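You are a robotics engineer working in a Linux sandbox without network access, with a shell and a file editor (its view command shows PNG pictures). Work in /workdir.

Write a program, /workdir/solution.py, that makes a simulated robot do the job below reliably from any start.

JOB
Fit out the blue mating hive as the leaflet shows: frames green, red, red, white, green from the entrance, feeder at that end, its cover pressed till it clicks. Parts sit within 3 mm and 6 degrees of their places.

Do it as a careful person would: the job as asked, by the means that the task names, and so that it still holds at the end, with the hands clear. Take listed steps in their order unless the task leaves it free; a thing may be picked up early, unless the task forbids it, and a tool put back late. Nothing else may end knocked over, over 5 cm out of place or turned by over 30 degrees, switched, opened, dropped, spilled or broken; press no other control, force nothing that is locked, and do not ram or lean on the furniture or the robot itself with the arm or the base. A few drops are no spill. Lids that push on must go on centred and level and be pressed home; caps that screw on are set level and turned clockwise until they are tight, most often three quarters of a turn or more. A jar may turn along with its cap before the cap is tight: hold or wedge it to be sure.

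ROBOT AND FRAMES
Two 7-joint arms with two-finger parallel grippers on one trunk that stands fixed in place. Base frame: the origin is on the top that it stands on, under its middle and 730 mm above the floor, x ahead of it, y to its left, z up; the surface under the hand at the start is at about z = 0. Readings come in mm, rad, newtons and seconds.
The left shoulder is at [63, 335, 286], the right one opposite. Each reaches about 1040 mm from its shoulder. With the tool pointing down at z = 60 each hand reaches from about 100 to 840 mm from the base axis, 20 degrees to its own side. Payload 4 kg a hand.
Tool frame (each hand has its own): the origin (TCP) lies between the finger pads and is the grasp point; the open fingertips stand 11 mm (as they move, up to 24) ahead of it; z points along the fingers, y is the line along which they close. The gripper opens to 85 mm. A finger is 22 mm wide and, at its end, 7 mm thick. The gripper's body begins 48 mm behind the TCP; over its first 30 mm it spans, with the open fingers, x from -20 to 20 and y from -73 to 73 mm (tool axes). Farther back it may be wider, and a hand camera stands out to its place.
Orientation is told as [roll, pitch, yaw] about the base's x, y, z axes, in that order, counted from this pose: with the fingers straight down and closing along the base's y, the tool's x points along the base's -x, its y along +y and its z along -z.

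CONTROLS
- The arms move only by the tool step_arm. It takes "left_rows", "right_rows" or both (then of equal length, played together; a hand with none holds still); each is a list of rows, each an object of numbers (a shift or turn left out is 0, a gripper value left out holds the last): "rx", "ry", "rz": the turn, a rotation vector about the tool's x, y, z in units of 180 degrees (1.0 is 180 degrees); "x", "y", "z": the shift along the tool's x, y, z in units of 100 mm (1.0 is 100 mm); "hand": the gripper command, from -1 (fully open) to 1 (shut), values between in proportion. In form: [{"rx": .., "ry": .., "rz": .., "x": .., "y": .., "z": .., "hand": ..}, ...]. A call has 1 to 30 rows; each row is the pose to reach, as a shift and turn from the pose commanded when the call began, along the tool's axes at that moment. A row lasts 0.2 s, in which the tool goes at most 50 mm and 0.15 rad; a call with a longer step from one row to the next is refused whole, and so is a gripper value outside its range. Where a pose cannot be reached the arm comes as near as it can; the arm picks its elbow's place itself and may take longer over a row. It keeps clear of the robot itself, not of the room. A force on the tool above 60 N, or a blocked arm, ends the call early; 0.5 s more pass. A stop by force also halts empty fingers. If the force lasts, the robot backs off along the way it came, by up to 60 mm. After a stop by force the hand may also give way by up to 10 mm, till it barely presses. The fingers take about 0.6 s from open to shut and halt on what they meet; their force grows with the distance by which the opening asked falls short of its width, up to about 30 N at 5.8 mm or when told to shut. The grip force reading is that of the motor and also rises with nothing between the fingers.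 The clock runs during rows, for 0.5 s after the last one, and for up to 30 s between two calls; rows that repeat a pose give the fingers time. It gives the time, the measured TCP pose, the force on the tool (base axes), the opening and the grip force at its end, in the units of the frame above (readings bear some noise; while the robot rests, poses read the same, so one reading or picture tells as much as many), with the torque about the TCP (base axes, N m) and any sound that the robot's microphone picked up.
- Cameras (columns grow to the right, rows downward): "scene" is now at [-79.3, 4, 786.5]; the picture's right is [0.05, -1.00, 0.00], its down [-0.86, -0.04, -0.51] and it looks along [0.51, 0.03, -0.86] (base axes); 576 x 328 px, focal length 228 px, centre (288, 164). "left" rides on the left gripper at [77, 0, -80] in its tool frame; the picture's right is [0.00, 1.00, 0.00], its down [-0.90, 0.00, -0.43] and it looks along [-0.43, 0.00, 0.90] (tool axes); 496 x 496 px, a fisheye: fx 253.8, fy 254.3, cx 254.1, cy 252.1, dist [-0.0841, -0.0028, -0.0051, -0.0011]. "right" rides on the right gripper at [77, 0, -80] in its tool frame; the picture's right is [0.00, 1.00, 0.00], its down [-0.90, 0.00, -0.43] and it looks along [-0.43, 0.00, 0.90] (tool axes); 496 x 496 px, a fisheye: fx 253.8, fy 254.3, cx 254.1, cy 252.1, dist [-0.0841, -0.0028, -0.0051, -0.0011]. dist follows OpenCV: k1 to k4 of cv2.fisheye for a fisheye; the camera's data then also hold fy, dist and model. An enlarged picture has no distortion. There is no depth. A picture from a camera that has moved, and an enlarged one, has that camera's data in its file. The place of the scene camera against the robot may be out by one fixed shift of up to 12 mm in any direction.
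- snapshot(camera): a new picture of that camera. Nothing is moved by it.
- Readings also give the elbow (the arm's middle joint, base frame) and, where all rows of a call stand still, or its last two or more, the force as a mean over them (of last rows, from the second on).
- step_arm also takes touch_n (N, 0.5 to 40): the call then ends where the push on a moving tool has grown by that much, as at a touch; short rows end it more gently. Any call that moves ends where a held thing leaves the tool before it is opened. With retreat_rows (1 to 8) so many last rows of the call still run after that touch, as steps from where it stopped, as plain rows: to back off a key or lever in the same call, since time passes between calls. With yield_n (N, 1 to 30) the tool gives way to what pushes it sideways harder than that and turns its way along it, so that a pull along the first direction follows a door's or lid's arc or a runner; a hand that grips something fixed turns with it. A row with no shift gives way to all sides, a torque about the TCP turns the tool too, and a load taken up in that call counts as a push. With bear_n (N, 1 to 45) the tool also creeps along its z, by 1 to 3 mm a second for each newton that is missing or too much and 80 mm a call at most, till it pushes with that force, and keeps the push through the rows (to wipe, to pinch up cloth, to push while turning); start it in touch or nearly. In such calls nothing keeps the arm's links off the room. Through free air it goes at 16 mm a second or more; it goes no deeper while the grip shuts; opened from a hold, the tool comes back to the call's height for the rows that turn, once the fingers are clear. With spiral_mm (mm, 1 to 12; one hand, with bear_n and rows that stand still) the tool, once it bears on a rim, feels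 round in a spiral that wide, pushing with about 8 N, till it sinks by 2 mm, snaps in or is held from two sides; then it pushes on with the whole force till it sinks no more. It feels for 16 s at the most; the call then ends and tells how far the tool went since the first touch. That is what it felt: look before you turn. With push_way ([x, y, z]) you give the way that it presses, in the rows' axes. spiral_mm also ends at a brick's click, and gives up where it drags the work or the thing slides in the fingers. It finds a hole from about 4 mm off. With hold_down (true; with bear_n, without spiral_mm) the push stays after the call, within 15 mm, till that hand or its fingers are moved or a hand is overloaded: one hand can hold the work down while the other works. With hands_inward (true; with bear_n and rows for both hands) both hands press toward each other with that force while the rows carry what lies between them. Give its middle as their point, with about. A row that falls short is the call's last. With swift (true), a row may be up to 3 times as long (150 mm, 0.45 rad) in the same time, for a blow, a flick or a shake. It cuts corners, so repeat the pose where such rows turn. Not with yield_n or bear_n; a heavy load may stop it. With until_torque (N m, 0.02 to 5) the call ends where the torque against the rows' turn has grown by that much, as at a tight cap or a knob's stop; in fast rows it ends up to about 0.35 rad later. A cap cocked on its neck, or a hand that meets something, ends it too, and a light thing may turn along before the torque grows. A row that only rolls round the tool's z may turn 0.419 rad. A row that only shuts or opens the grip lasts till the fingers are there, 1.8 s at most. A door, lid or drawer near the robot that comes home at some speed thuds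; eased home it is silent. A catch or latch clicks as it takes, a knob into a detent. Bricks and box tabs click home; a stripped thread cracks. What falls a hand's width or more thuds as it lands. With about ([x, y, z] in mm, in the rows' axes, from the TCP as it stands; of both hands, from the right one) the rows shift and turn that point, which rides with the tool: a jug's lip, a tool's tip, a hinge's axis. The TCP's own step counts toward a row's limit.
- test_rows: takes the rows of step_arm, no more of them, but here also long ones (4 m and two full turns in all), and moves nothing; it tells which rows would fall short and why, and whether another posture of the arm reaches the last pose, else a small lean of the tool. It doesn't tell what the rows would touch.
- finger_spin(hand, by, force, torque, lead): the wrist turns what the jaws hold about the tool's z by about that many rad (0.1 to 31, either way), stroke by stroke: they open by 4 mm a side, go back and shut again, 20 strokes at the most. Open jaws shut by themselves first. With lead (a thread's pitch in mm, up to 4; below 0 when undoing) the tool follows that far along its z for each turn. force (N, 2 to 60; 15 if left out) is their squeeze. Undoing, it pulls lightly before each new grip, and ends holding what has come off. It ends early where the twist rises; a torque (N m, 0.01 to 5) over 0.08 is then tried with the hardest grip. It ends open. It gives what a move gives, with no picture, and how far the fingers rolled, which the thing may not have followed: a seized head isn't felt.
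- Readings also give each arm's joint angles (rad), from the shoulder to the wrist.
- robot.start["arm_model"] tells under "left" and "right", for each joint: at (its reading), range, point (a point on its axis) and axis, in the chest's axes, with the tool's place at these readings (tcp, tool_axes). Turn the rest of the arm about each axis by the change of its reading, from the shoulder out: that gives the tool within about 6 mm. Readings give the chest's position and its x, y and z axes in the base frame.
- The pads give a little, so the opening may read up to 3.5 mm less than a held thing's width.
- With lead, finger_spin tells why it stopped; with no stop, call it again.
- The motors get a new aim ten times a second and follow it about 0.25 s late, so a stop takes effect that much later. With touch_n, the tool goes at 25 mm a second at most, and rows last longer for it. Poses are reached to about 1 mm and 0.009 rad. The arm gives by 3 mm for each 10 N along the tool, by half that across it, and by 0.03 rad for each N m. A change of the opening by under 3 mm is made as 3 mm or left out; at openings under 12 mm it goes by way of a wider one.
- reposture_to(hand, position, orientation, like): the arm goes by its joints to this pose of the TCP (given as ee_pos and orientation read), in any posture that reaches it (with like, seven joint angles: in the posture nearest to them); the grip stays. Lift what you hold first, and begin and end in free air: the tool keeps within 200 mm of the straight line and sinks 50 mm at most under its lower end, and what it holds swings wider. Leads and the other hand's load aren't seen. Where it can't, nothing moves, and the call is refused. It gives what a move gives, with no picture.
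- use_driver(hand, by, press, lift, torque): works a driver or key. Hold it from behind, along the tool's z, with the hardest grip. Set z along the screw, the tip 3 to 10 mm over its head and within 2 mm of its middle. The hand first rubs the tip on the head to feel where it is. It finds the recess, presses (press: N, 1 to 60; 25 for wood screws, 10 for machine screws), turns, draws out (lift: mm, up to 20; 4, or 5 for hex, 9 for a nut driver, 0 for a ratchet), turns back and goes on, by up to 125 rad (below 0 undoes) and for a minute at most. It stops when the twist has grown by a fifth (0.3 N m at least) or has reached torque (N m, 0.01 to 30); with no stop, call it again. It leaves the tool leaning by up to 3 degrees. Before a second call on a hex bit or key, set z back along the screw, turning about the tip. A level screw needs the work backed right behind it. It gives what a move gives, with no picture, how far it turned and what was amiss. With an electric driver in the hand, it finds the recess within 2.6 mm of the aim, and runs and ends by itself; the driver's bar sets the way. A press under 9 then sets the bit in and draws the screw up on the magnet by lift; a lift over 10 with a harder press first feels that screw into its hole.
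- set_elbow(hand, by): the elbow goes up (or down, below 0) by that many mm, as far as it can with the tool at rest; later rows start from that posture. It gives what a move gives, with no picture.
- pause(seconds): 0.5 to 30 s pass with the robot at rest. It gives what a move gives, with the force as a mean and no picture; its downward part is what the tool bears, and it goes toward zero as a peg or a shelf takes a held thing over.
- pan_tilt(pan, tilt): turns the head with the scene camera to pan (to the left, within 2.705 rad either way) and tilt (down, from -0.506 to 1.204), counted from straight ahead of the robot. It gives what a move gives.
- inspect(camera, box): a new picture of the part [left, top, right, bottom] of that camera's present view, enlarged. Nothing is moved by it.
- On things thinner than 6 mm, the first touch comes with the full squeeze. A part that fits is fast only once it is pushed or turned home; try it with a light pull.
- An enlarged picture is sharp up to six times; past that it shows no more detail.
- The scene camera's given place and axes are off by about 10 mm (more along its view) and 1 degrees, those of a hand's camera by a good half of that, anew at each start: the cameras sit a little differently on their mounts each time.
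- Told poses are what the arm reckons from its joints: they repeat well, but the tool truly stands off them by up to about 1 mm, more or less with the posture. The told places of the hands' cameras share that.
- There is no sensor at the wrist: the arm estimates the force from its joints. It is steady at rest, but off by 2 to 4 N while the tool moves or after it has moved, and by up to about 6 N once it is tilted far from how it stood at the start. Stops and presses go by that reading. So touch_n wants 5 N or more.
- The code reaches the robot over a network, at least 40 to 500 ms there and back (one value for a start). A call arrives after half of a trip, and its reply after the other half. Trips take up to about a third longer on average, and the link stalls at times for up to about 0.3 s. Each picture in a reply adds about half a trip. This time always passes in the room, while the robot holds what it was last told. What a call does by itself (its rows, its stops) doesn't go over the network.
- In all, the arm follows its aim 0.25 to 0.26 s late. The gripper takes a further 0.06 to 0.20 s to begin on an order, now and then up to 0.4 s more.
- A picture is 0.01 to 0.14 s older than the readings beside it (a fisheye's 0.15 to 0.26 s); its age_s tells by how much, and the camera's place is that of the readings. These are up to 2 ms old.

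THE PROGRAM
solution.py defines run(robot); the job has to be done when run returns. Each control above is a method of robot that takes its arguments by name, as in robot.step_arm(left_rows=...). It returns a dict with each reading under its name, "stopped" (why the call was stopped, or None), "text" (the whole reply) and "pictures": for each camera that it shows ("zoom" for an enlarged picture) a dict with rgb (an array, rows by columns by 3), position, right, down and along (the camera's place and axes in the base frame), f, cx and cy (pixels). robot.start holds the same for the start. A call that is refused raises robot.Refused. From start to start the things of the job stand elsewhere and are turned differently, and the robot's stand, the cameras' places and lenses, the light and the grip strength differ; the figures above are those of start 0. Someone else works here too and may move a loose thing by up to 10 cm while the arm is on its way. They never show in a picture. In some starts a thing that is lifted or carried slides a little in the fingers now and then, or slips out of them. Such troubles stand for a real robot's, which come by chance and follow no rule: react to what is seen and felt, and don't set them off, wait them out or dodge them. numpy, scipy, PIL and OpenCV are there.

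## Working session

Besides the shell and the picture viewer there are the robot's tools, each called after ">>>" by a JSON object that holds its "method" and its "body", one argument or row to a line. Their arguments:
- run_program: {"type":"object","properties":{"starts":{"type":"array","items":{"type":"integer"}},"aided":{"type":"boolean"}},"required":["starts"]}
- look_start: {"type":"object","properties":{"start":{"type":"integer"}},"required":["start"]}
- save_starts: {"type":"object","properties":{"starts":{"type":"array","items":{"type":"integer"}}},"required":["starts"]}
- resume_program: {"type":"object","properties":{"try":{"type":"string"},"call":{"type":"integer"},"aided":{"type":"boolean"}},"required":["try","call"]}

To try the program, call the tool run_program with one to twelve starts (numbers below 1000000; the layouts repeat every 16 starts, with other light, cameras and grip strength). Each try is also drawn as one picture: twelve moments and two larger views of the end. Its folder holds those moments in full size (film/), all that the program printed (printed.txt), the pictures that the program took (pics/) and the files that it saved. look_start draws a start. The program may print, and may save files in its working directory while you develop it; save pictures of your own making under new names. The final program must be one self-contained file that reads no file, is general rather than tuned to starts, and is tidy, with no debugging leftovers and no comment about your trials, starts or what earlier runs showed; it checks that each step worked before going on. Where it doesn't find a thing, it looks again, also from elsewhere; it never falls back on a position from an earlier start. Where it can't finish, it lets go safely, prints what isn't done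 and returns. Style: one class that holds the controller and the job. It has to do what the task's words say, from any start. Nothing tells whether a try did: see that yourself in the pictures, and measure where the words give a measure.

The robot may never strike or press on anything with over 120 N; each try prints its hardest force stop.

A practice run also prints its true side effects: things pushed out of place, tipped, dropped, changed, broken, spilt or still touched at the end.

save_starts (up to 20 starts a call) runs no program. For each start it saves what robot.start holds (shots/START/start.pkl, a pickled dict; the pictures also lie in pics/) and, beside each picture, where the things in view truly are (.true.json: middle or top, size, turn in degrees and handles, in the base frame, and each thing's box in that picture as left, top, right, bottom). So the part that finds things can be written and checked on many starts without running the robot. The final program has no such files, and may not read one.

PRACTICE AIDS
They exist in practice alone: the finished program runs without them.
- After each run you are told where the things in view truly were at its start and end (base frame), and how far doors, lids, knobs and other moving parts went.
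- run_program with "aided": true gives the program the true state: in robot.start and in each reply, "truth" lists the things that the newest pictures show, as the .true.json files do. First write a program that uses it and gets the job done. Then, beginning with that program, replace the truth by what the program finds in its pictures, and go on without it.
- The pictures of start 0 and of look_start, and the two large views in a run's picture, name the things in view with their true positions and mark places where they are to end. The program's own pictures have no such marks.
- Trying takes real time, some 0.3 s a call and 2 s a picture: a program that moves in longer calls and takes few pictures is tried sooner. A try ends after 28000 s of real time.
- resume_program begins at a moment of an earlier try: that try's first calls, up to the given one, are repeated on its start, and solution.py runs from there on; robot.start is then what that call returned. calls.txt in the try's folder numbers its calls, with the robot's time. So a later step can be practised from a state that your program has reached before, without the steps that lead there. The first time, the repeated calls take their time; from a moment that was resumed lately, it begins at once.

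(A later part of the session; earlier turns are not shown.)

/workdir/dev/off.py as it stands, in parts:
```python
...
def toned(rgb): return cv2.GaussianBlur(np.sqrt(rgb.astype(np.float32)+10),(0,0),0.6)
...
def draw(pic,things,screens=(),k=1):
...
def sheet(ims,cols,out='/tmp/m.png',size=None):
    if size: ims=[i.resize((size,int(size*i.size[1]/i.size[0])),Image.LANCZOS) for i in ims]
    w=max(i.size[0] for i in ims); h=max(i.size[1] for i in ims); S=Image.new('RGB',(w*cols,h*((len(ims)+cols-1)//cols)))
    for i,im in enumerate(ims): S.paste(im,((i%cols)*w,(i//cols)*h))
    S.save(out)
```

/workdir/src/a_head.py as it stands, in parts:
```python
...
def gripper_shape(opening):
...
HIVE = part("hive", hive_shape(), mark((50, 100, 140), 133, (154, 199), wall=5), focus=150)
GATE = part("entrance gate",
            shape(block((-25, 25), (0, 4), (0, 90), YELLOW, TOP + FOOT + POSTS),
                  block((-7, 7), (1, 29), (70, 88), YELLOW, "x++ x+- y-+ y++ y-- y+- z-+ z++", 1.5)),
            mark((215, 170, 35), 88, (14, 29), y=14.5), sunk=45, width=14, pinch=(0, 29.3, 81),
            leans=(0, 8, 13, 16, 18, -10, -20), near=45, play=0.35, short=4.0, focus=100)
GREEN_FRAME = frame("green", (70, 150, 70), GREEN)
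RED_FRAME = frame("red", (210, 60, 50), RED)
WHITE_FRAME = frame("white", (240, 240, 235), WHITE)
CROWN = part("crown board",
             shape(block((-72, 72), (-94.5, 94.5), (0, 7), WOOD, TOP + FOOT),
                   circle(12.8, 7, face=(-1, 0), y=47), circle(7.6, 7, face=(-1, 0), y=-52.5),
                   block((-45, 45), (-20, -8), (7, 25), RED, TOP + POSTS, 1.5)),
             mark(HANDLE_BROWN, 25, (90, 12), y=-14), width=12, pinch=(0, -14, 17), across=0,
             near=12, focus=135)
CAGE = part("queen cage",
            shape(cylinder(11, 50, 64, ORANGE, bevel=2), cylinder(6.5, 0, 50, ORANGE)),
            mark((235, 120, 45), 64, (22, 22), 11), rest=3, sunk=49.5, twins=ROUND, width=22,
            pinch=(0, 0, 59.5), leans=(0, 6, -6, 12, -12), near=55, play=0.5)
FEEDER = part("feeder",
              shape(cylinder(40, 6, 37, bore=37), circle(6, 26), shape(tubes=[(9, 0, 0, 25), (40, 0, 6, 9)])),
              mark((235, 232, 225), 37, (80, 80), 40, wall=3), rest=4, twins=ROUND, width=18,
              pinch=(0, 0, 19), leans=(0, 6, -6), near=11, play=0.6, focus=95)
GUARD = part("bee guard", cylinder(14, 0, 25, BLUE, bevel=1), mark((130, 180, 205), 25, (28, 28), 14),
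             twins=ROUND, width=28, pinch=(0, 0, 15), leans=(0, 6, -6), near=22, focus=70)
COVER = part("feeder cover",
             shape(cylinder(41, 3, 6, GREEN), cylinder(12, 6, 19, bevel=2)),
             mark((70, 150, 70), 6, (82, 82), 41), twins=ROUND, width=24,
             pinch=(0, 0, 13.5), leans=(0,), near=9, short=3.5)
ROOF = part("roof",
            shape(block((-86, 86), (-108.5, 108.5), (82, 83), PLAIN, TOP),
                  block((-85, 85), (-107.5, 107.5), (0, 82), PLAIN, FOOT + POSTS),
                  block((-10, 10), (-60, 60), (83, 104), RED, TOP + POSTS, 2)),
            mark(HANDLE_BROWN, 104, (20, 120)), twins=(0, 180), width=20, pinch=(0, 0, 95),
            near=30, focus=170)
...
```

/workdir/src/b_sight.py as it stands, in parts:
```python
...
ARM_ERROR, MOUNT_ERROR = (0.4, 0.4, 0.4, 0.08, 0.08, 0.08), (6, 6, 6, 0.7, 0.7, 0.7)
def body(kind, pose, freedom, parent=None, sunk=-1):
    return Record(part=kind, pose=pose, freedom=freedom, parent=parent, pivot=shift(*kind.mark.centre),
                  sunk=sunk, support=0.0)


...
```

```bash
cd /workdir; sed -n '421,$p' src/c_robot.py; cat src/z_dev.py; cat build.sh; cat dev/off.py
```

```text
            fit(pictures + [close], [[thing]], self.assembly(), roam=3)
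            if kind.twins == ROUND:
                thing.pose = nearest_twin(kind, thing.pose, seen)
            grasp = (levelled(thing.pose) if tilt(thing.pose) < 1 else thing.pose) @ hold
            self.move(hand, shift(z=24) @ grasp)
            if self.lower(hand, 24) < 2.5:
                self.grip(hand, 0)
            if not self.holds(hand, kind):
                self.grip(hand, kind.width + 2 * kind.room)
            thing.grip = inverse(self.tool(hand)) @ thing.pose
            self.rise(hand, HOVER, STEADY / 2)
        self.move(hand, up @ hold)
        return self.holds(hand, kind)

    def line_up(self, hand, thing, taker, seat, offset, play):
        """Brings a held part to an offset from its seat, by sight. Tells if it is there."""
        kind = thing.part
        for tries_left in (3, 2, 1, 0):
            tool = self.tool(hand)
            thing.pose = tool @ thing.grip
            thing.pivot = inverse(thing.grip) @ shift(z=finger_lead(kind.width) - PINCH_DEPTH)
            seen = self.watch(hand, thing, apply(world(taker) @ seat, kind.mark.centre))
            if not seen or not self.holds(hand, kind):
                return False
            thing.grip = inverse(tool) @ thing.pose
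            goal = nearest_twin(kind, world(taker) @ shift(*offset) @ seat, thing.pose)
            error = misfit(kind, thing.pose, goal)
            if error < play or not tries_left:
                return error < play + 1
            aim = goal @ inverse(thing.pose) @ self.aims[hand]
            self.move(hand, shift(z=8) @ aim, aim, speed=2 * GENTLE)

    def insert(self, hand, thing, taker, seat):
        """Lowers a held part into its seat. Tells if it is there and may be let go."""
        kind = thing.part
        thing.freedom, thing.sunk = HELD, -1
        standoff = Y * (8 if kind is GATE else 0)

        def height():
            return (inverse(world(taker) @ seat) @ self.tool(hand) @ thing.grip)[2, 3]

        def aim_for(offset):
            pose = self.tool(hand) @ thing.grip
            return nearest_twin(kind, world(taker) @ shift(*offset) @ seat, pose) @ inverse(thing.grip)

        clear = standoff + Z * (self.carry_height() - (world(taker) @ seat)[2, 3])
        for attempt in range(ATTEMPTS):
            if not self.holds(hand, kind):
                return False
            if attempt == 0 or height() > kind.near + 3:
                self.rise(hand, max(clear[2] - height(), 0))
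                self.move(hand, aim_for(clear))
                self.post(self.other(hand))
                if not self.line_up(hand, thing, taker, seat, clear, 2.0):
                    continue
                self.move(hand, shift(z=-10) @ aim_for(clear))
                if self.lower(hand, height() - kind.near - 8) > 3:
                    continue
                self.move(hand, aim_for(Z * (kind.near + 8)), aim_for(Z * kind.near), speed=2 * GENTLE)
            else:
                self.rise(hand, kind.near - height(), 2 * GENTLE)
            if not self.line_up(hand, thing, taker, seat, Z * kind.near, kind.play):
                self.rise(hand, 10)
                continue
            self.lower(hand, height() + 3)
            if height() > kind.short and attempt and self.holds(hand, kind):
                self.press(hand, 10, spiral_mm=3)
            if height() < kind.short and self.holds(hand, kind):
                return True
        return False

    def close_cover(self, hand):
        """Presses the cover that the hand holds on the feeder till it clicks."""
        return any(self.press(hand, force, 3.0) for force in (30, 45, 45))

    def let_go(self, hand, kind):
        self.grip(hand, kind.width + kind.room)
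        self.rise(hand, 25, STEADY / 2)
        self.rise(hand, 45)
        self.grip(hand, OPEN)

    def put_back(self, hand, thing, origin, up):
        """Sets a held part down again where it came from."""
        pose = self.tool(hand) @ thing.grip
        self.rise(hand, max(up[2, 3] - pose[2, 3], 0))
        to_tool = inverse(thing.grip)
        self.move(hand, up @ to_tool, shift(z=max(HOVER, thing.part.sunk + 10)) @ origin @ to_tool)
        self.lower(hand, max(HOVER, thing.part.sunk + 10) + 3)
        self.grip(hand, thing.part.width + thing.part.room)
        self.rise(hand, HOVER)
        self.move(hand, up @ to_tool)

    def confirm(self, hand, thing, taker, seat):
        """Looks whether a part that was let go sits in its seat, and if so counts it to the hive."""
        kind = thing.part
        goal = inverse(self.hive.pose) @ nearest_twin(kind, world(taker) @ seat, thing.pose)
        rider = body(kind, goal, SET_DOWN, self.hive)
        if not self.watch(hand, rider, apply(world(rider), kind.mark.centre)):
            return False
        goal = nearest_twin(kind, inverse(self.hive.pose) @ world(taker) @ seat, rider.pose)
        error = between(goal @ rider.pivot, rider.pose @ rider.pivot)
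        if length(error[:3]) > 2.2 or length(error[3:]) > 3:
            return False
        rider.pose, rider.freedom = shift(*error[:2]) @ goal @ turn(z=error[5]), SEATED
        self.fitted.append(rider)
        return True

    def fit_part(self, kind, taker, seat):
        """Does one step of the leaflet."""
        expected = None
        for _ in range(ATTEMPTS):
            hand, thing, picture = self.search(kind, expected)
            expected = apply(thing.pose, kind.mark.centre)
            hold, up, _ = self.plan(hand, thing, world(taker) @ seat)
            if not self.pick(hand, thing, [picture], hold, up):
                continue
            origin = thing.pose
            if not self.insert(hand, thing, taker, seat):
                if self.holds(hand, kind):
                    self.put_back(hand, thing, origin, up)
                continue
            clicked = kind is not COVER or self.close_cover(hand)
            self.let_go(hand, kind)
            if self.confirm(hand, thing, taker, seat) and clicked:
                self.emptied.append((kind, expected))
                return
            expected = apply(world(taker) @ seat, kind.mark.centre)
        raise RuntimeError(f"the {kind.name} would not go into its place")

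    def work(self):
        try:
            for hand in HANDS:
                self.rise(hand, max(EYE_HEIGHT - self.aims[hand][2, 3], 0), BRISK)
            self.survey()
            self.calibrate()
            for kind, taker, seat in STEPS:
                self.fit_part(kind, next(thing for thing in self.assembly() if thing.part is taker), seat)
            print("The hive is fitted out.")
        except (RuntimeError, self.robot.Refused) as trouble:
            missing = ", ".join(kind.name for kind, _, _ in STEPS[len(self.fitted):])
            print(f"Stopped, as {trouble}. Not fitted: {missing}.")
        for hand in HANDS:
            self.park(hand)


def run(robot):
    HiveFitter(robot).work()


import pickle as _pickle, time as _time, functools as _ft
np.set_printoptions(precision=2, suppress=True, linewidth=200)
_D = Record(n=0, me=None, depth=0, pics={}, log=[])
_B = shift(456, -39, 0) @ turn(z=-45)
def _t(): return "%6.1f" % _D.me.state["time_s"]
def _ab(T): return between(_B, T)
def _wrap(name, after):
    f = getattr(HiveFitter, name)
    @_ft.wraps(f)
    def g(self, *a, **k):
        _D.me = self
        r = f(self, *a, **k)
        after(self, r, *a, **k)
        return r
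    setattr(HiveFitter, name, g)
def _call(self, r, control, **k):
    _D.n += 1
    heard = [l for l in r["text"].splitlines() if l.startswith("heard")]
    if r.get("stopped") or heard or "spiral_mm" in k or "bear_n" in k:
        print(_t(), "   #%d" % _D.n, control, {a: b for a, b in k.items() if a in ("bear_n", "spiral_mm")}, (r.get("stopped") or "")[:110], heard, self.state["left_wrist_force"], self.state["right_wrist_force"])
    if "spiral_mm" in k: print(r["text"][-400:])
_wrap("call", _call)
def _pic(self, r, camera, point, radius):
    _D.n += 1
    r.index = _D.n; r.camera = camera
    _pickle.dump({k: v for k, v in vars(r).items() if k not in ("tone", "mount", "grippers")} | dict(mount=r.mount.pose, hands=[(self.state[h + "_grip_width"], self.tool(h)) for h in HANDS]), open("p%03d.pkl" % _D.n, "wb"))
_wrap("picture", _pic)
_fit = fit
def fit(pictures, groups, screens=(), roam=10.0, mounts=()):
    def desc(t): return dict(name=t.part.name, pose=t.pose.copy(), pivot=t.pivot.copy(), freedom=t.freedom, child=t.parent is not None, sunk=t.sunk, world=world(t), support=t.support)
    before = [[desc(t) for t in g] for g in groups]
    _fit(pictures, groups, screens, roam, mounts)
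    _D.log.append(dict(n=_D.n, pics=[p.index for p in pictures], before=before, after=[[desc(t) for t in g] for g in groups], screens=[desc(t) for t in screens], roam=roam))
_wrap("recognise", lambda s, r, p, k: print(_t(), "recognise", k.name, "p%d" % p.index, "at", _ab(shift(*p.point))[:2], r and (round(r.support, 2), _ab(r.pose))))
_wrap("calibrate", lambda s, r: print(_t(), "calibrated", round(s.hive.support, 2), _ab(s.hive.pose), [between(MOUNT, s.mounts[h].pose) for h in HANDS]))
_wrap("plan", lambda s, r, h, t, g: print(_t(), "plan", h, "tool yaw", round(bearing(-(t.pose @ r[0])[:, 0])), "lean", round(180 - tilt(t.pose @ r[0]), 1), "up", _ab(r[1])))
_wrap("pick", lambda s, r, h, t, *a: print(_t(), "pick #%d" % _D.n, r, round(t.support, 2), _ab(t.pose), s.state[h + "_grip_width"], s.state[h + "_grasp_force"]))
_wrap("lower", lambda s, r, h, d: print(_t(), "  lower %.1f left %.1f" % (d, r), s.state[h + "_wrist_force"]))
_wrap("refind_hive", lambda s, r, p: print(_t(), "REFIND hive", _ab(s.hive.pose)))
def _watch(s, r, h, t, f):
    slide = between(inverse(t.pivot) @ inverse(t.grip) @ t.pivot @ inverse(t.pivot), np.eye(4))[:0] if False else (between(s.tool(h) @ t.grip @ t.pivot, t.pose @ t.pivot) if hasattr(t, "grip") else "")
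    print(_t(), "  watch #%d" % _D.n, r, "sup %.2f %.2f" % (s.hive.support, t.support), "hive", _ab(s.hive.pose)[[0, 1, 2, 5]], "rel", between(s.hive.pose, world(t)), "slide", slide)
_wrap("watch", _watch)
_wrap("insert", lambda s, r, h, t, *a: print(_t(), "insert #%d" % _D.n, r, between(s.hive.pose, s.tool(h) @ t.grip)))
_wrap("confirm", lambda s, r, h, t, *a: print(_t(), "CONFIRM #%d" % _D.n, t.part.name, r))
_wrap("put_back", lambda s, r, *a: print(_t(), "PUT BACK"))
def _move(s, r, h, *g, **k):
    if not r and "touch_n" not in k: print(_t(), "   MOVE SHORT", h, between(s.tool(h), g[-1]), s.state[h + "_joint angles"], s.state[h + "_wrist_force"])
_wrap("move", _move)
def _travel(s, r, h, g):
    e = between(s.tool(h), g)
    if length(e[:3]) > 21 or length(e[3:]) > 6 or abs(s.state[h + "_joint angles"][2]) > .6: print(_t(), "   TRAVEL", h, e, s.state[h + "_joint angles"])
_wrap("travel", _travel)
def run(robot):
    t = _time.process_time()
    try:
        HiveFitter(robot).work()
    finally:
        _pickle.dump(_D.log, open("fits.pkl", "wb"))
        print("cpu", _time.process_time() - t, "calls", _D.n)
#!/bin/sh
cd /workdir
if [ "$1" = clean ]; then cat src/a_head.py src/b_sight.py src/c_robot.py > solution.py; else cat src/a_head.py src/b_sight.py src/c_robot.py src/z_dev.py > solution.py; fi
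python3 -c "import ast;ast.parse(open('/workdir/solution.py').read())" && wc -l solution.py
import pickle,glob,sys,time
exec(open('/workdir/src/a_head.py').read()+open('/workdir/src/b_sight.py').read())
from PIL import Image, ImageDraw
np.set_printoptions(precision=2,suppress=True,linewidth=170)
def mkmount(c): return Record(pose=shift(*(np.array([77,0,-79.7])+c[:3]))@turn(*c[3:])@shift(*-place(MOUNT))@MOUNT,pivot=np.eye(4),freedom=MOUNT_ERROR)
M0={'right':mkmount(np.array([-1,-6.9,-5.33,-.24,-.12,0])),'left':mkmount(np.array([0,-2.7,3.88,.33,.37,-.48]))}
def toned(rgb): return cv2.GaussianBlur(np.sqrt(rgb.astype(np.float32)+10),(0,0),0.6)
def old(n,w=85,mounts=M0):
    s=pickle.load(open(glob.glob(f'/workdir/runs/00[5-8]_start0/{n}.pkl')[0],'rb'))
    T=camera_pose(s)@inverse(MOUNT); T[:3,3]=s['tool'][0]
    return Record(rgb=s['rgb'],tone=toned(s['rgb']),f=s['f'],centre=np.array([s['cx'],s['cy']]),pose=T,mount=mounts[s['hand']],grippers=[(gripper_shape(w),T)],grain=.22)
def Wp(a,b,z,yaw=0): return shift(456,-39,0)@turn(z=-45)@shift(a,b,z)@turn(z=yaw)
def abz(T): return between(Wp(0,0,0),T)
def draw(pic,things,screens=(),k=1):
    im=Image.fromarray(pic.rgb).resize((int(pic.rgb.shape[1]*k),int(pic.rgb.shape[0]*k)),Image.BICUBIC); D=ImageDraw.Draw(im); cam=pic.pose@pic.mount.pose
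    solids=pic.grippers+[(t.part.shape,world(t)) for t in (*things,*screens)]
    for t in things:
        P,u,n,d,c,pl=visible_edges(pic,cam,t,solids)
        if not len(P): continue
        o=edge_offsets(pic,u,n,c,0,3)
        for a,b in zip(u*k,o):
            D.ellipse([a[0]-1.3,a[1]-1.3,a[0]+.7,a[1]+.7],fill=(0,255,0) if abs(b)<1.3 else (0,255,255) if abs(b)<3.1 else (255,0,255))
    return im
def sheet(ims,cols,out='/tmp/m.png',size=None):
    if size: ims=[i.resize((size,int(size*i.size[1]/i.size[0])),Image.LANCZOS) for i in ims]
    w=max(i.size[0] for i in ims); h=max(i.size[1] for i in ims); S=Image.new('RGB',(w*cols,h*((len(ims)+cols-1)//cols)))
    for i,im in enumerate(ims): S.paste(im,((i%cols)*w,(i//cols)*h))
    S.save(out)
```

```bash
cd /workdir; ls runs/009_start0 | head -20; sed 's/np.float64//; s/array//g; s/  */ /g' runs/009_start0/printed.txt | cut -c1-190 | awk '$1+0>330 || NF<3' | head -150
```

```text
calls.txt
film
film.png
fits.pkl
p005.pkl
p006.pkl
p007.pkl
p008.pkl
p009.pkl
p010.pkl
p012.pkl
p014.pkl
p016.pkl
p018.pkl
p020.pkl
p022.pkl
p025.pkl
p027.pkl
p029.pkl
p031.pkl
 337.0 lower 24.0 left -0.2 [0.4, 2.3, 1.8]
 341.1 pick #284 True 0.97 [ 240.05 4.05 20.51 -0.33 -0.9 -179.93] 18.0 29.4
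 344.6 watch #288 True sup 0.96 0.93 hive [ 29.63 -40.63 12.79 0.11] rel [ 1.64 -37.54 157.29 0.7 -0.56 -179.89] slide [ 0.25 0.86 1.29 -0.22 0.36 -0.04]
 346.2 watch #291 True sup 0.96 0.97 hive [ 30.44 -40.69 12.75 0.07] rel [ -0.61 -33.4 158.45 -0.12 0.63 -179.9 ] slide [-0.12 0.01 -0.6 0.47 0.08 -0.06]
 352.2 lower 91.7 left -0.2 [0.6, 1.5, -1.0]
 353.1 watch #296 True sup 0.94 0.96 hive [ 30.53 -40.3 12.66 0.01] rel [ 0.23 -36.04 48.07 0.26 -0.16 -179.93] slide [ 0.14 0.07 -0.03 -0.12 0.22 0.09]
 354.7 watch #299 True sup 0.93 0.97 hive [ 30.69 -40.41 12.57 -0.03] rel [ 0.2 -34.7 47.91 0.22 -0.36 -179.88] slide [-0.06 0. -0.07 -0.17 -0.13 -0.01]
 356.3 watch #302 True sup 0.93 0.95 hive [ 30.55 -40.18 12.39 -0.07] rel [ 0.11 -34.87 48.41 0.3 -0.15 179.63] slide [ 0.15 0.12 -0.03 0.02 0.07 0. ]
 359.0 #303 step_arm {} stopped in row 6 (right hand): the force on the tool changed by as much as was asked; the commanded pose now l [] [-1.2, -0.4, 0.1] [0.5, 0.5, -1.2]
 359.0 lower 26.4 left 3.3 [0.5, 0.5, -1.2]
 359.0 insert #303 True [ 0.58 -35.36 25.41 -0.33 -0.15 179.75]
 363.4 watch #309 True sup 0.93 0.91 hive [ 30.38 -40.6 12.64 -0.03] rel [ 0.01 -37.73 24.97 -0.41 2.55 179.84] slide 
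 363.4 CONFIRM #309 white frame True
 371.3 recognise green frame p312 at [240.77 -29.34] ((0.94), ([239.62, -30.44, 18.98, 0.07, 0.04, 179.81]))
 371.3 plan right tool yaw 135 lean 0.1 up [239.62 -30.44 171.31 0.07 0.04 179.81]
 379.6 lower 24.0 left 0.0 [0.7, 2.3, 2.1]
 383.6 pick #321 True 0.94 [ 240.04 -29.96 20.07 -0.3 -0.06 -179.95] 18.0 29.9
 387.2 watch #325 True sup 0.97 0.99 hive [ 29.74 -40.62 12.9 -0.02] rel [ 1.18 -71.95 157.42 0.63 -1.39 -179.75] slide [ 0.38 -0.13 0.76 -0.67 0.32 -0.3 ]
 388.9 watch #328 True sup 0.96 0.99 hive [ 30.19 -39.89 12.85 -0.02] rel [ -0.16 -69.75 158.31 -0.17 0.49 -179.69] slide [ 0.11 0.23 -0.41 0.32 0.03 -0.06]
 394.7 lower 92.0 left -0.2 [0.9, 0.9, 0.9]
 395.6 watch #333 True sup 0.99 0.93 hive [ 30.13 -40.06 12.79 -0.01] rel [ -0.65 -69.98 47.73 -0.46 0.36 179.55] slide [-0.3 -0.4 -0.05 -0.19 0.01 0.23]
 397.2 watch #336 True sup 0.99 0.99 hive [ 30.32 -40.18 12.67 -0.07] rel [ 0.82 -69.78 48.32 -0.13 0.36 -179.9 ] slide [-0.08 -0.01 -0.19 0.1 -0.06 0.03]
 398.9 watch #339 True sup 0.99 0.98 hive [ 30.25 -40.45 12.44 -0.08] rel [ -0.97 -70.25 48.1 -0.66 -0.5 -179.9 ] slide [-0.05 -0.07 0.02 -0.29 0.06 -0.11]
 400.5 watch #342 True sup 0.99 0.99 hive [ 30.26 -40.21 12.87 -0.03] rel [ 0.05 -71.22 48.13 0.48 -0.54 -179.89] slide [ 0.06 0.21 0.27 -0.05 -0.03 0.05]
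 403.1 #343 step_arm {} stopped in row 6 (right hand): the force on the tool changed by as much as was asked; the commanded pose now l [] [-1.2, -0.5, 0.1] [0.1, 0.6, 0.9]
 403.1 lower 26.1 left 5.0 [0.1, 0.6, 0.9]
 403.1 insert #343 True [ 0. -70.61 26.64 -0.48 0.54 180. ]
 407.9 watch #349 True sup 0.99 0.93 hive [ 30.34 -40.23 12.74 0.01] rel [ -0.24 -73. 25.11 0.77 2.99 179.76] slide 
 407.9 CONFIRM #349 green frame True
 420.4 recognise crown board p353 at [-193.04 726.2 ] None
 425.3 recognise crown board p355 at [-166.17 -65.76] ((1.0), ([-164.81, -51.42, 12.61, -0.05, 0.14, 0.08]))
 425.3 plan left tool yaw 135 lean 0.2 up [-164.81 -51.42 171.21 -0.05 0.14 0.08]
 432.8 lower 24.0 left 0.1 [-0.3, -1.3, 0.0]
 437.0 pick #364 True 0.96 [-164.43 -50.79 11.59 -0.04 0.13 0.08] 12.0 29.7
 440.1 watch #368 True sup 0.93 0.87 hive [ 30.41 -40.44 12.69 0.02] rel [ -0.66 0.17 158.16 -0.12 0.14 -0.05] slide [-0.1 0.24 -0.51 0.04 -0.05 0.11]
 442.6 lower 2.2 left -0.1 [0.6, -1.4, -1.4]
 443.5 watch #373 True sup 0.96 0.83 hive [ 30.41 -39.95 12.51 0.04] rel [ -0.41 0.01 137.43 -0.28 0.01 -0.04] slide [-0.26 0. 0.19 -0.04 0.07 -0.03]
 445.4 lower 14.4 left 0.7 [0.9, -0.6, -0.6]
 445.4 insert #374 True [ -0.48 0.09 124.28 -0.05 0.01 -0.03]
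 450.4 watch #380 True sup 0.91 0.99 hive [ 30.28 -40.26 12.35 0.06] rel [ -0.38 0.45 124.94 0.17 0.15 -0.06] slide 
 450.4 CONFIRM #380 crown board True
 461.9 recognise queen cage p384 at [392.44 20.51] ((0.98), ([395. , 19.44, 14.73, -0.01, 0.01, 9.71]))
 461.9 plan right tool yaw -125 lean 6.0 up [395. 19.44 186.88 -0.01 0.01 9.71]
 469.8 lower 24.0 left -0.5 [2.2, -0.1, 1.3]
 474.0 pick #393 True 0.94 [396.02 20.15 16.73 -0. 0.07 9.71] 21.6 29.7
 479.0 watch #397 True sup 0.80 0.90 hive [ 29.68 -40.84 11.92 0.24] rel [ 1.11 -53.5 173.6 -1.23 -0.88 9.58] slide [-0.48 -0.04 1.28 -0.68 -1.54 -0.08]
 480.6 watch #400 True sup 0.91 0.90 hive [ 30.6 -41.04 11.79 0.08] rel [ -1.78 -52.39 173.68 -0.12 0.24 9.66] slide [ 0.24 -0.18 -0.07 -0.07 -0.09 -0.03]
 483.5 lower 18.0 left -0.2 [0.8, 1.2, 0.2]
 484.4 watch #405 True sup 0.80 0.89 hive [ 30.36 -41.04 11.83 0.09] rel [ -0.73 -50.49 137.73 0.85 0.39 9.6 ] slide [ 0.21 0.05 -0.37 0.38 0.68 0.05]
 486.1 watch #408 True sup 0.81 0.84 hive [ 30.24 -40.55 12.16 0.07] rel [ 0.1 -53.2 136.97 -0.84 -0.53 9.71] slide [ 0.17 -0.05 -0.1 -0.58 -0.54 -0.07]
 487.9 watch #411 True sup 0.80 0.90 hive [ 30.14 -40.51 11.98 0.05] rel [ -0.87 -51.26 136.99 0.43 0.33 9.68] slide [-0.18 0.03 -0.02 0.22 0.43 0.03]
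 489.6 watch #414 True sup 0.88 0.85 hive [ 30.12 -40.16 11.67 0.02] rel [ -0.31 -52. 136.03 0.53 0.02 9.67] slide [-0.43 0.09 0.59 -0.02 0.58 0. ]
 493.8 #415 step_arm {} stopped in row 12 (right hand): the force on the tool changed by as much as was asked; the commanded pose now [] [1.2, -0.8, -0.4] [0.7, 1.2, 1.6]
 493.8 lower 57.1 left 2.9 [0.7, 1.2, 1.6]
 493.8 insert #415 True [ -0.73 -52.04 82.63 0.53 0.02 9.67]
 498.4 watch #421 True sup 0.87 0.98 hive [ 30.13 -40.52 12.18 0.08] rel [ -1.43 -51.83 82.06 0.36 0.32 9. ] slide 
 498.4 CONFIRM #421 queen cage True
 510.5 recognise feeder p425 at [-402.7 -28.64] None
 522.4 recognise feeder p428 at [386.08 -88.39] ((0.97), ([395.22, -91.51, 17.53, -0.12, 0.08, 0.74]))
 522.4 plan right tool yaw -134 lean 0.1 up [395.22 -91.51 185.75 -0.12 0.08 0.74]
 530.3 lower 24.0 left -0.3 [1.1, 1.5, -0.9]
 534.6 pick #437 True 0.94 [395.88 -89.9 17.39 0.07 0.07 0.74] 18.0 29.8
 539.6 watch #441 True sup 0.87 0.91 hive [ 29.85 -40.25 12.53 0.1 ] rel [ -0.79 47.62 171.9 0.12 0.03 0.68] slide [-0.25 0.23 1.6 0.28 0.17 -0.14]
 542.7 lower 19.4 left -0.1 [2.1, 0.2, 1.3]
 543.7 watch #446 True sup 0.86 0.92 hive [ 30.27 -40.72 12.22 0.1 ] rel [ -1.41 48.58 137.37 0.06 0.32 0.79] slide [ 0.18 -0.3 -0.3 0.13 -0.03 -0.12]
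 545.6 watch #449 True sup 0.85 0.93 hive [ 30.43 -40.25 12.79 0.13] rel [ -0.65 48.14 136.12 -0.34 -0.01 0.84] slide [ 0.03 -0.01 0.24 0.06 -0.06 -0.07]
 547.8 lower 13.2 left 2.7 [1.6, -0.4, 5.8]
 547.8 insert #450 True [ -0.49 48.67 125.52 -0.23 0.16 0.84]
 552.6 watch #456 True sup 0.84 0.91 hive [ 30.33 -40.42 12.53 0.14] rel [ -0.64 48.56 126.31 0.25 0.16 0.93] slide 
 552.6 CONFIRM #456 feeder True
 556.9 recognise bee guard p459 at [ 95.81 -77.43] None
 565.2 recognise bee guard p462 at [-39.24 -22.98] ((0.9), ([-110.52, 114.92, 10.64, -0.1 , 0.1 , -20.81]))
 565.2 plan right tool yaw -156 lean 0.1 up [-110.52 114.92 200.37 -0.1 0.1 -20.81]
 572.6 lower 24.0 left -0.8 [2.3, 0.8, -0.1]
 577.0 pick #471 True 0.83 [-109.75 115.21 13.19 0.02 0.25 -20.81] 27.6 30.1
 586.5 watch #476 True sup 0.79 0.97 hive [ 30.39 -40.09 12.74 0.1 ] rel [ -0.85 48.31 187.35 -0.02 -0.16 -20.9 ] slide [ 0.16 0.2 0.56 -0.19 -0.04 -0.01]
 589.4 lower 13.0 left 0.2 [1.1, 0.2, 0.2]
 590.4 watch #481 True sup 0.78 0.95 hive [ 29.83 -39.94 13.07 0.09] rel [ -0.6 47.94 156.78 -3.68 0.23 -20.9 ] slide [ 0.49 -0.11 -0.07 -0.28 -3.59 0.01]
 592.3 watch #484 True sup 0.79 0.93 hive [ 29.95 -40.11 12.94 0.08] rel [ -0.57 48.59 157.34 3.41 -0.64 -20.88] slide [-0.38 -0.01 -0.12 0.03 3.26 -0.02]
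 594.3 watch #487 True sup 0.78 0.93 hive [ 30.17 -40.26 12.52 0.08] rel [ -0.17 48.6 157.4 -3.21 0.26 -20.98] slide [ 0.37 -0.33 -0.19 -0.35 -3.02 -0. ]
 596.3 watch #490 True sup 0.79 0.97 hive [ 29.93 -40.07 12.78 0.04] rel [ -0.21 47.71 156.76 3.19 -0.43 -20.94] slide [-0.36 0.43 0.32 0.15 3.21 -0.01]
 599.7 watch #495 True sup 0.77 0.97 hive [ 30.26 -40. 12.64 0.11] rel [ -1.37 48.21 188.99 0.52 0.21 -20.9 ] slide [-0.21 0.01 0.08 0.17 0.22 -0.01]
 602.6 lower 13.4 left 0.2 [1.5, 0.5, 0.3]
 603.5 watch #500 True sup 0.78 0.95 hive [ 30.09 -39.79 13.34 0.07] rel [ -1.09 48.66 157.23 -3.93 0.41 -20.83] slide [ 0.78 -0.17 -0.25 -0.3 -3.76 0. ]
 605.5 watch #503 True sup 0.79 0.97 hive [ 30.2 -40.03 12.84 0.06] rel [ 0.41 48.68 157.11 3.58 -0.52 -20.96] slide [-0.64 -0.02 -0.16 0.05 3.28 -0. ]
 607.4 watch #506 True sup 0.81 0.91 hive [ 30.21 -40.22 12.68 0.08] rel [ -0.8 48.54 157.59 -2.86 0.32 -20.96] slide [ 0.47 -0.09 0.04 -0.26 -3.01 0. ]
 609.3 watch #509 True sup 0.80 1.00 hive [ 29.97 -40.08 13.1 0.06] rel [ -0.51 47.98 156.85 2.69 -0.07 -20.97] slide [-0.35 0.33 0.34 0.24 3.01 0.01]
 611.8 lower 24.6 left 3.2 [-0.1, -0.1, 7.2]
 611.8 insert #510 True [ -0.03 48.54 135.15 2.69 -0.07 -20.97]
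 614.4 MOVE SHORT right [ 0.74 0.11 -3.07 0. -0. -0. ] [0.585, 0.511, 0.021, 1.52, -0.019, 1.059, -0.138] [1.1, 0.9, -0.7]
 616.9 watch #516 True sup 0.79 0.90 hive [ 30.39 -40.23 12.61 0.12] rel [ 0.6 45.8 134.42 -2.17 -4.39 -18.26] slide 
 616.9 CONFIRM #516 bee guard False
 620.6 recognise bee guard p519 at [29.24 8.65] None
 622.3 recognise bee guard p521 at [ 95.81 -77.43] None
 641.0 recognise bee guard p532 at [ 159.1 -167.58] None
 651.0 recognise bee guard p535 at [-222.74 214.25] None
 657.8 recognise bee guard p538 at [-335.88 2.12] None
 666.3 recognise bee guard p541 at [ -53.03 -280.72] None
 676.2 recognise bee guard p544 at [335.88 9.19] None
 678.1 recognise bee guard p546 at [144.96 200.11] None
 688.1 recognise bee guard p549 at [-45.96 391.03] None
```

View /workdir/start0/pics/000_scene.png

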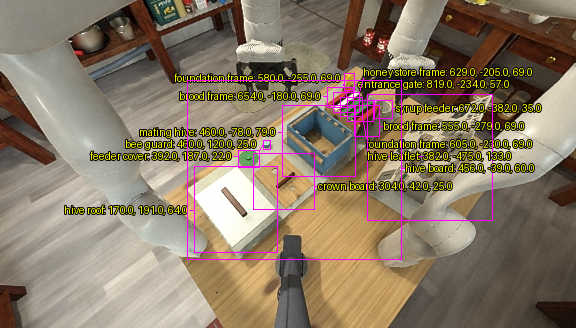

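```bash
cd /workdir; cat >> dev/off.py <<'EOF'

KINDS={k.name:k for k in (HIVE,GATE,GREEN_FRAME,RED_FRAME,WHITE_FRAME,CROWN,CAGE,FEEDER,GUARD,COVER,ROOF)}
def load(run,n,mounts=None):
    d=pickle.load(open(f'/workdir/runs/{run}/p{n:03d}.pkl','rb'))
    r=Record(**d); r.tone=toned(r.rgb); r.grippers=[(gripper_shape(w),T) for w,T in d['hands']]
    r.mount=mounts[d['camera']] if mounts else Record(pose=d['mount'],pivot=np.eye(4),freedom=MOUNT_ERROR)
    return r
def fits(run): return pickle.load(open(f'/workdir/runs/{run}/fits.pkl','rb'))
def revive(rec,which='before',mounts=None,run=None):
    hive=None
    def mk(d):
        t=body(KINDS[d['name']],d['pose'].copy(),d['freedom'],sunk=d['sunk']); t.pivot=d['pivot']; t.child=d['child']; t.support=d['support']; return t
    groups=[[mk(d) for d in g] for g in rec[which]]; screens=[mk(d) for d in rec['screens']]
    al=[t for g in groups for t in g]+screens
    hive=next((t for t in al if t.part is HIVE),None)
    for t in al:
        if t.child: t.parent=hive
    return groups,screens,hive
def show(run,rec,k=1,which='after'):
    g,s,h=revive(rec,which)
    return [draw(load(run,n),[t for x in g for t in x],s,k) for n in rec['pics']]
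EOF
cat > /tmp/a.py <<'EOF'
exec(open('/workdir/dev/off.py').read())
R='009_start0'; F=fits(R); ims=[]
for n in (481,484,516):
    rec=[f for f in F if f['n']==n][-1]; ims+=show(R,rec)
print([i.size for i in ims]); sheet(ims,2)
EOF
python3 /tmp/a.py
```

```text
[(496, 496), (496, 496), (496, 496), (496, 496), (496, 496), (496, 496)]
```

View /tmp/m.png

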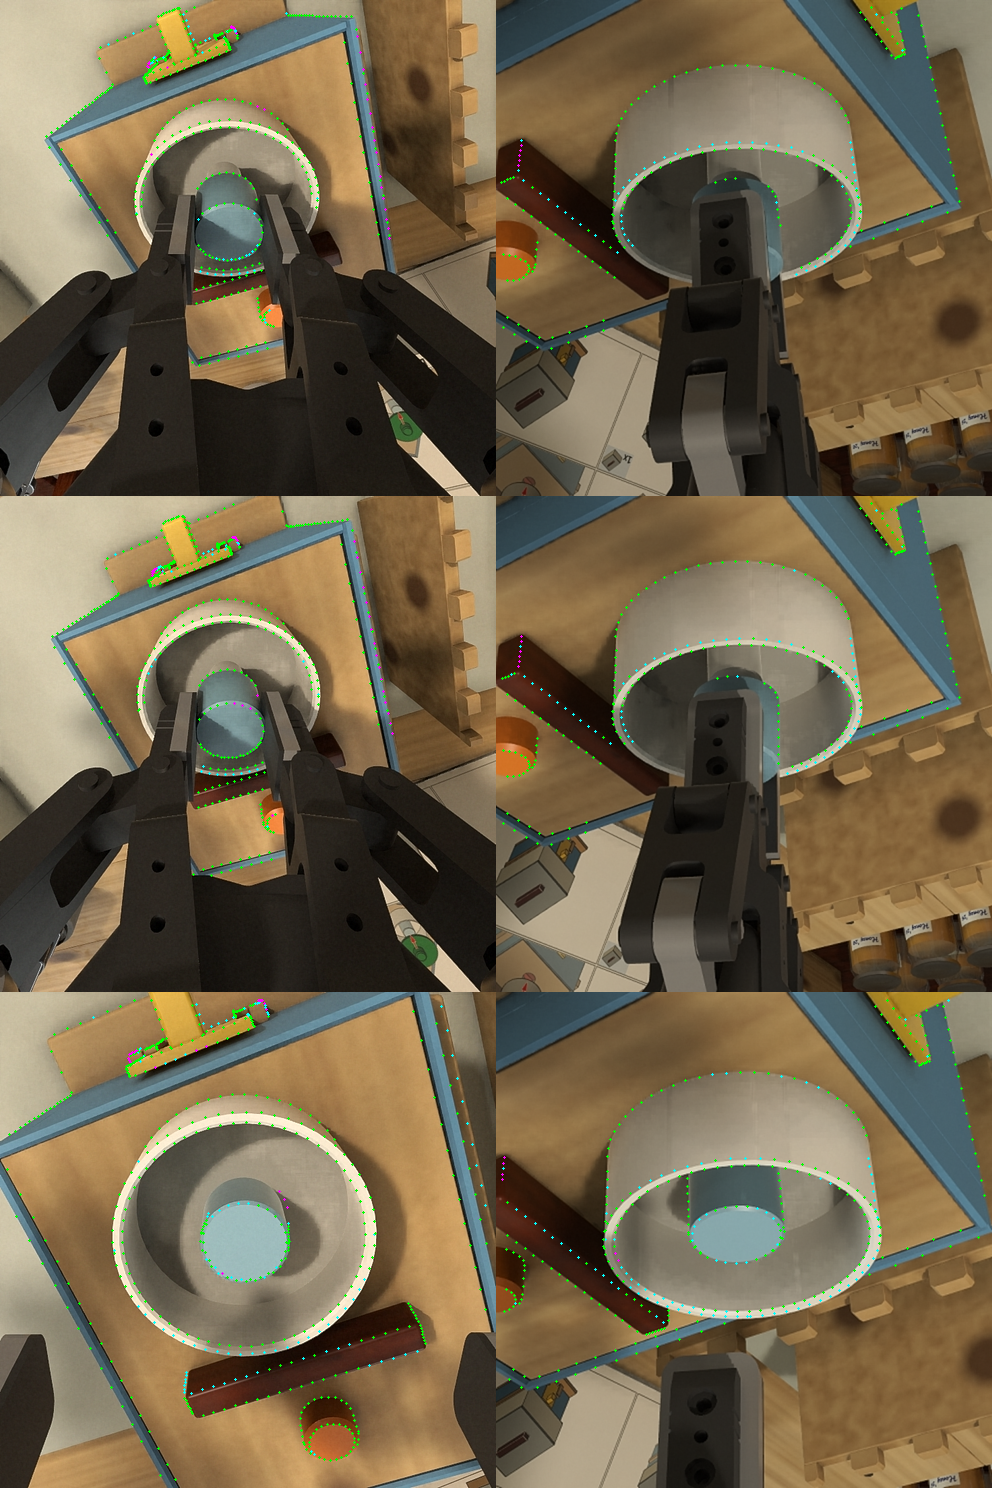

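```bash
cd /workdir; cat > /tmp/a.py <<'EOF'
exec(open('/workdir/dev/off.py').read())
R='009_start0'; F=fits(R); ims=[]
rec=[f for f in F if f['n']==516][-1]; a,b=show(R,rec,3)
ims=[a.crop((450,500,1350,1400)),b.crop((0,350,900,1250))]
rec=[f for f in F if f['n']==380][-1]; ims+=[i.resize((900,900)) for i in show(R,rec,2)]
sheet(ims,2)
EOF
python3 /tmp/a.py
```

```text
(no output)
```

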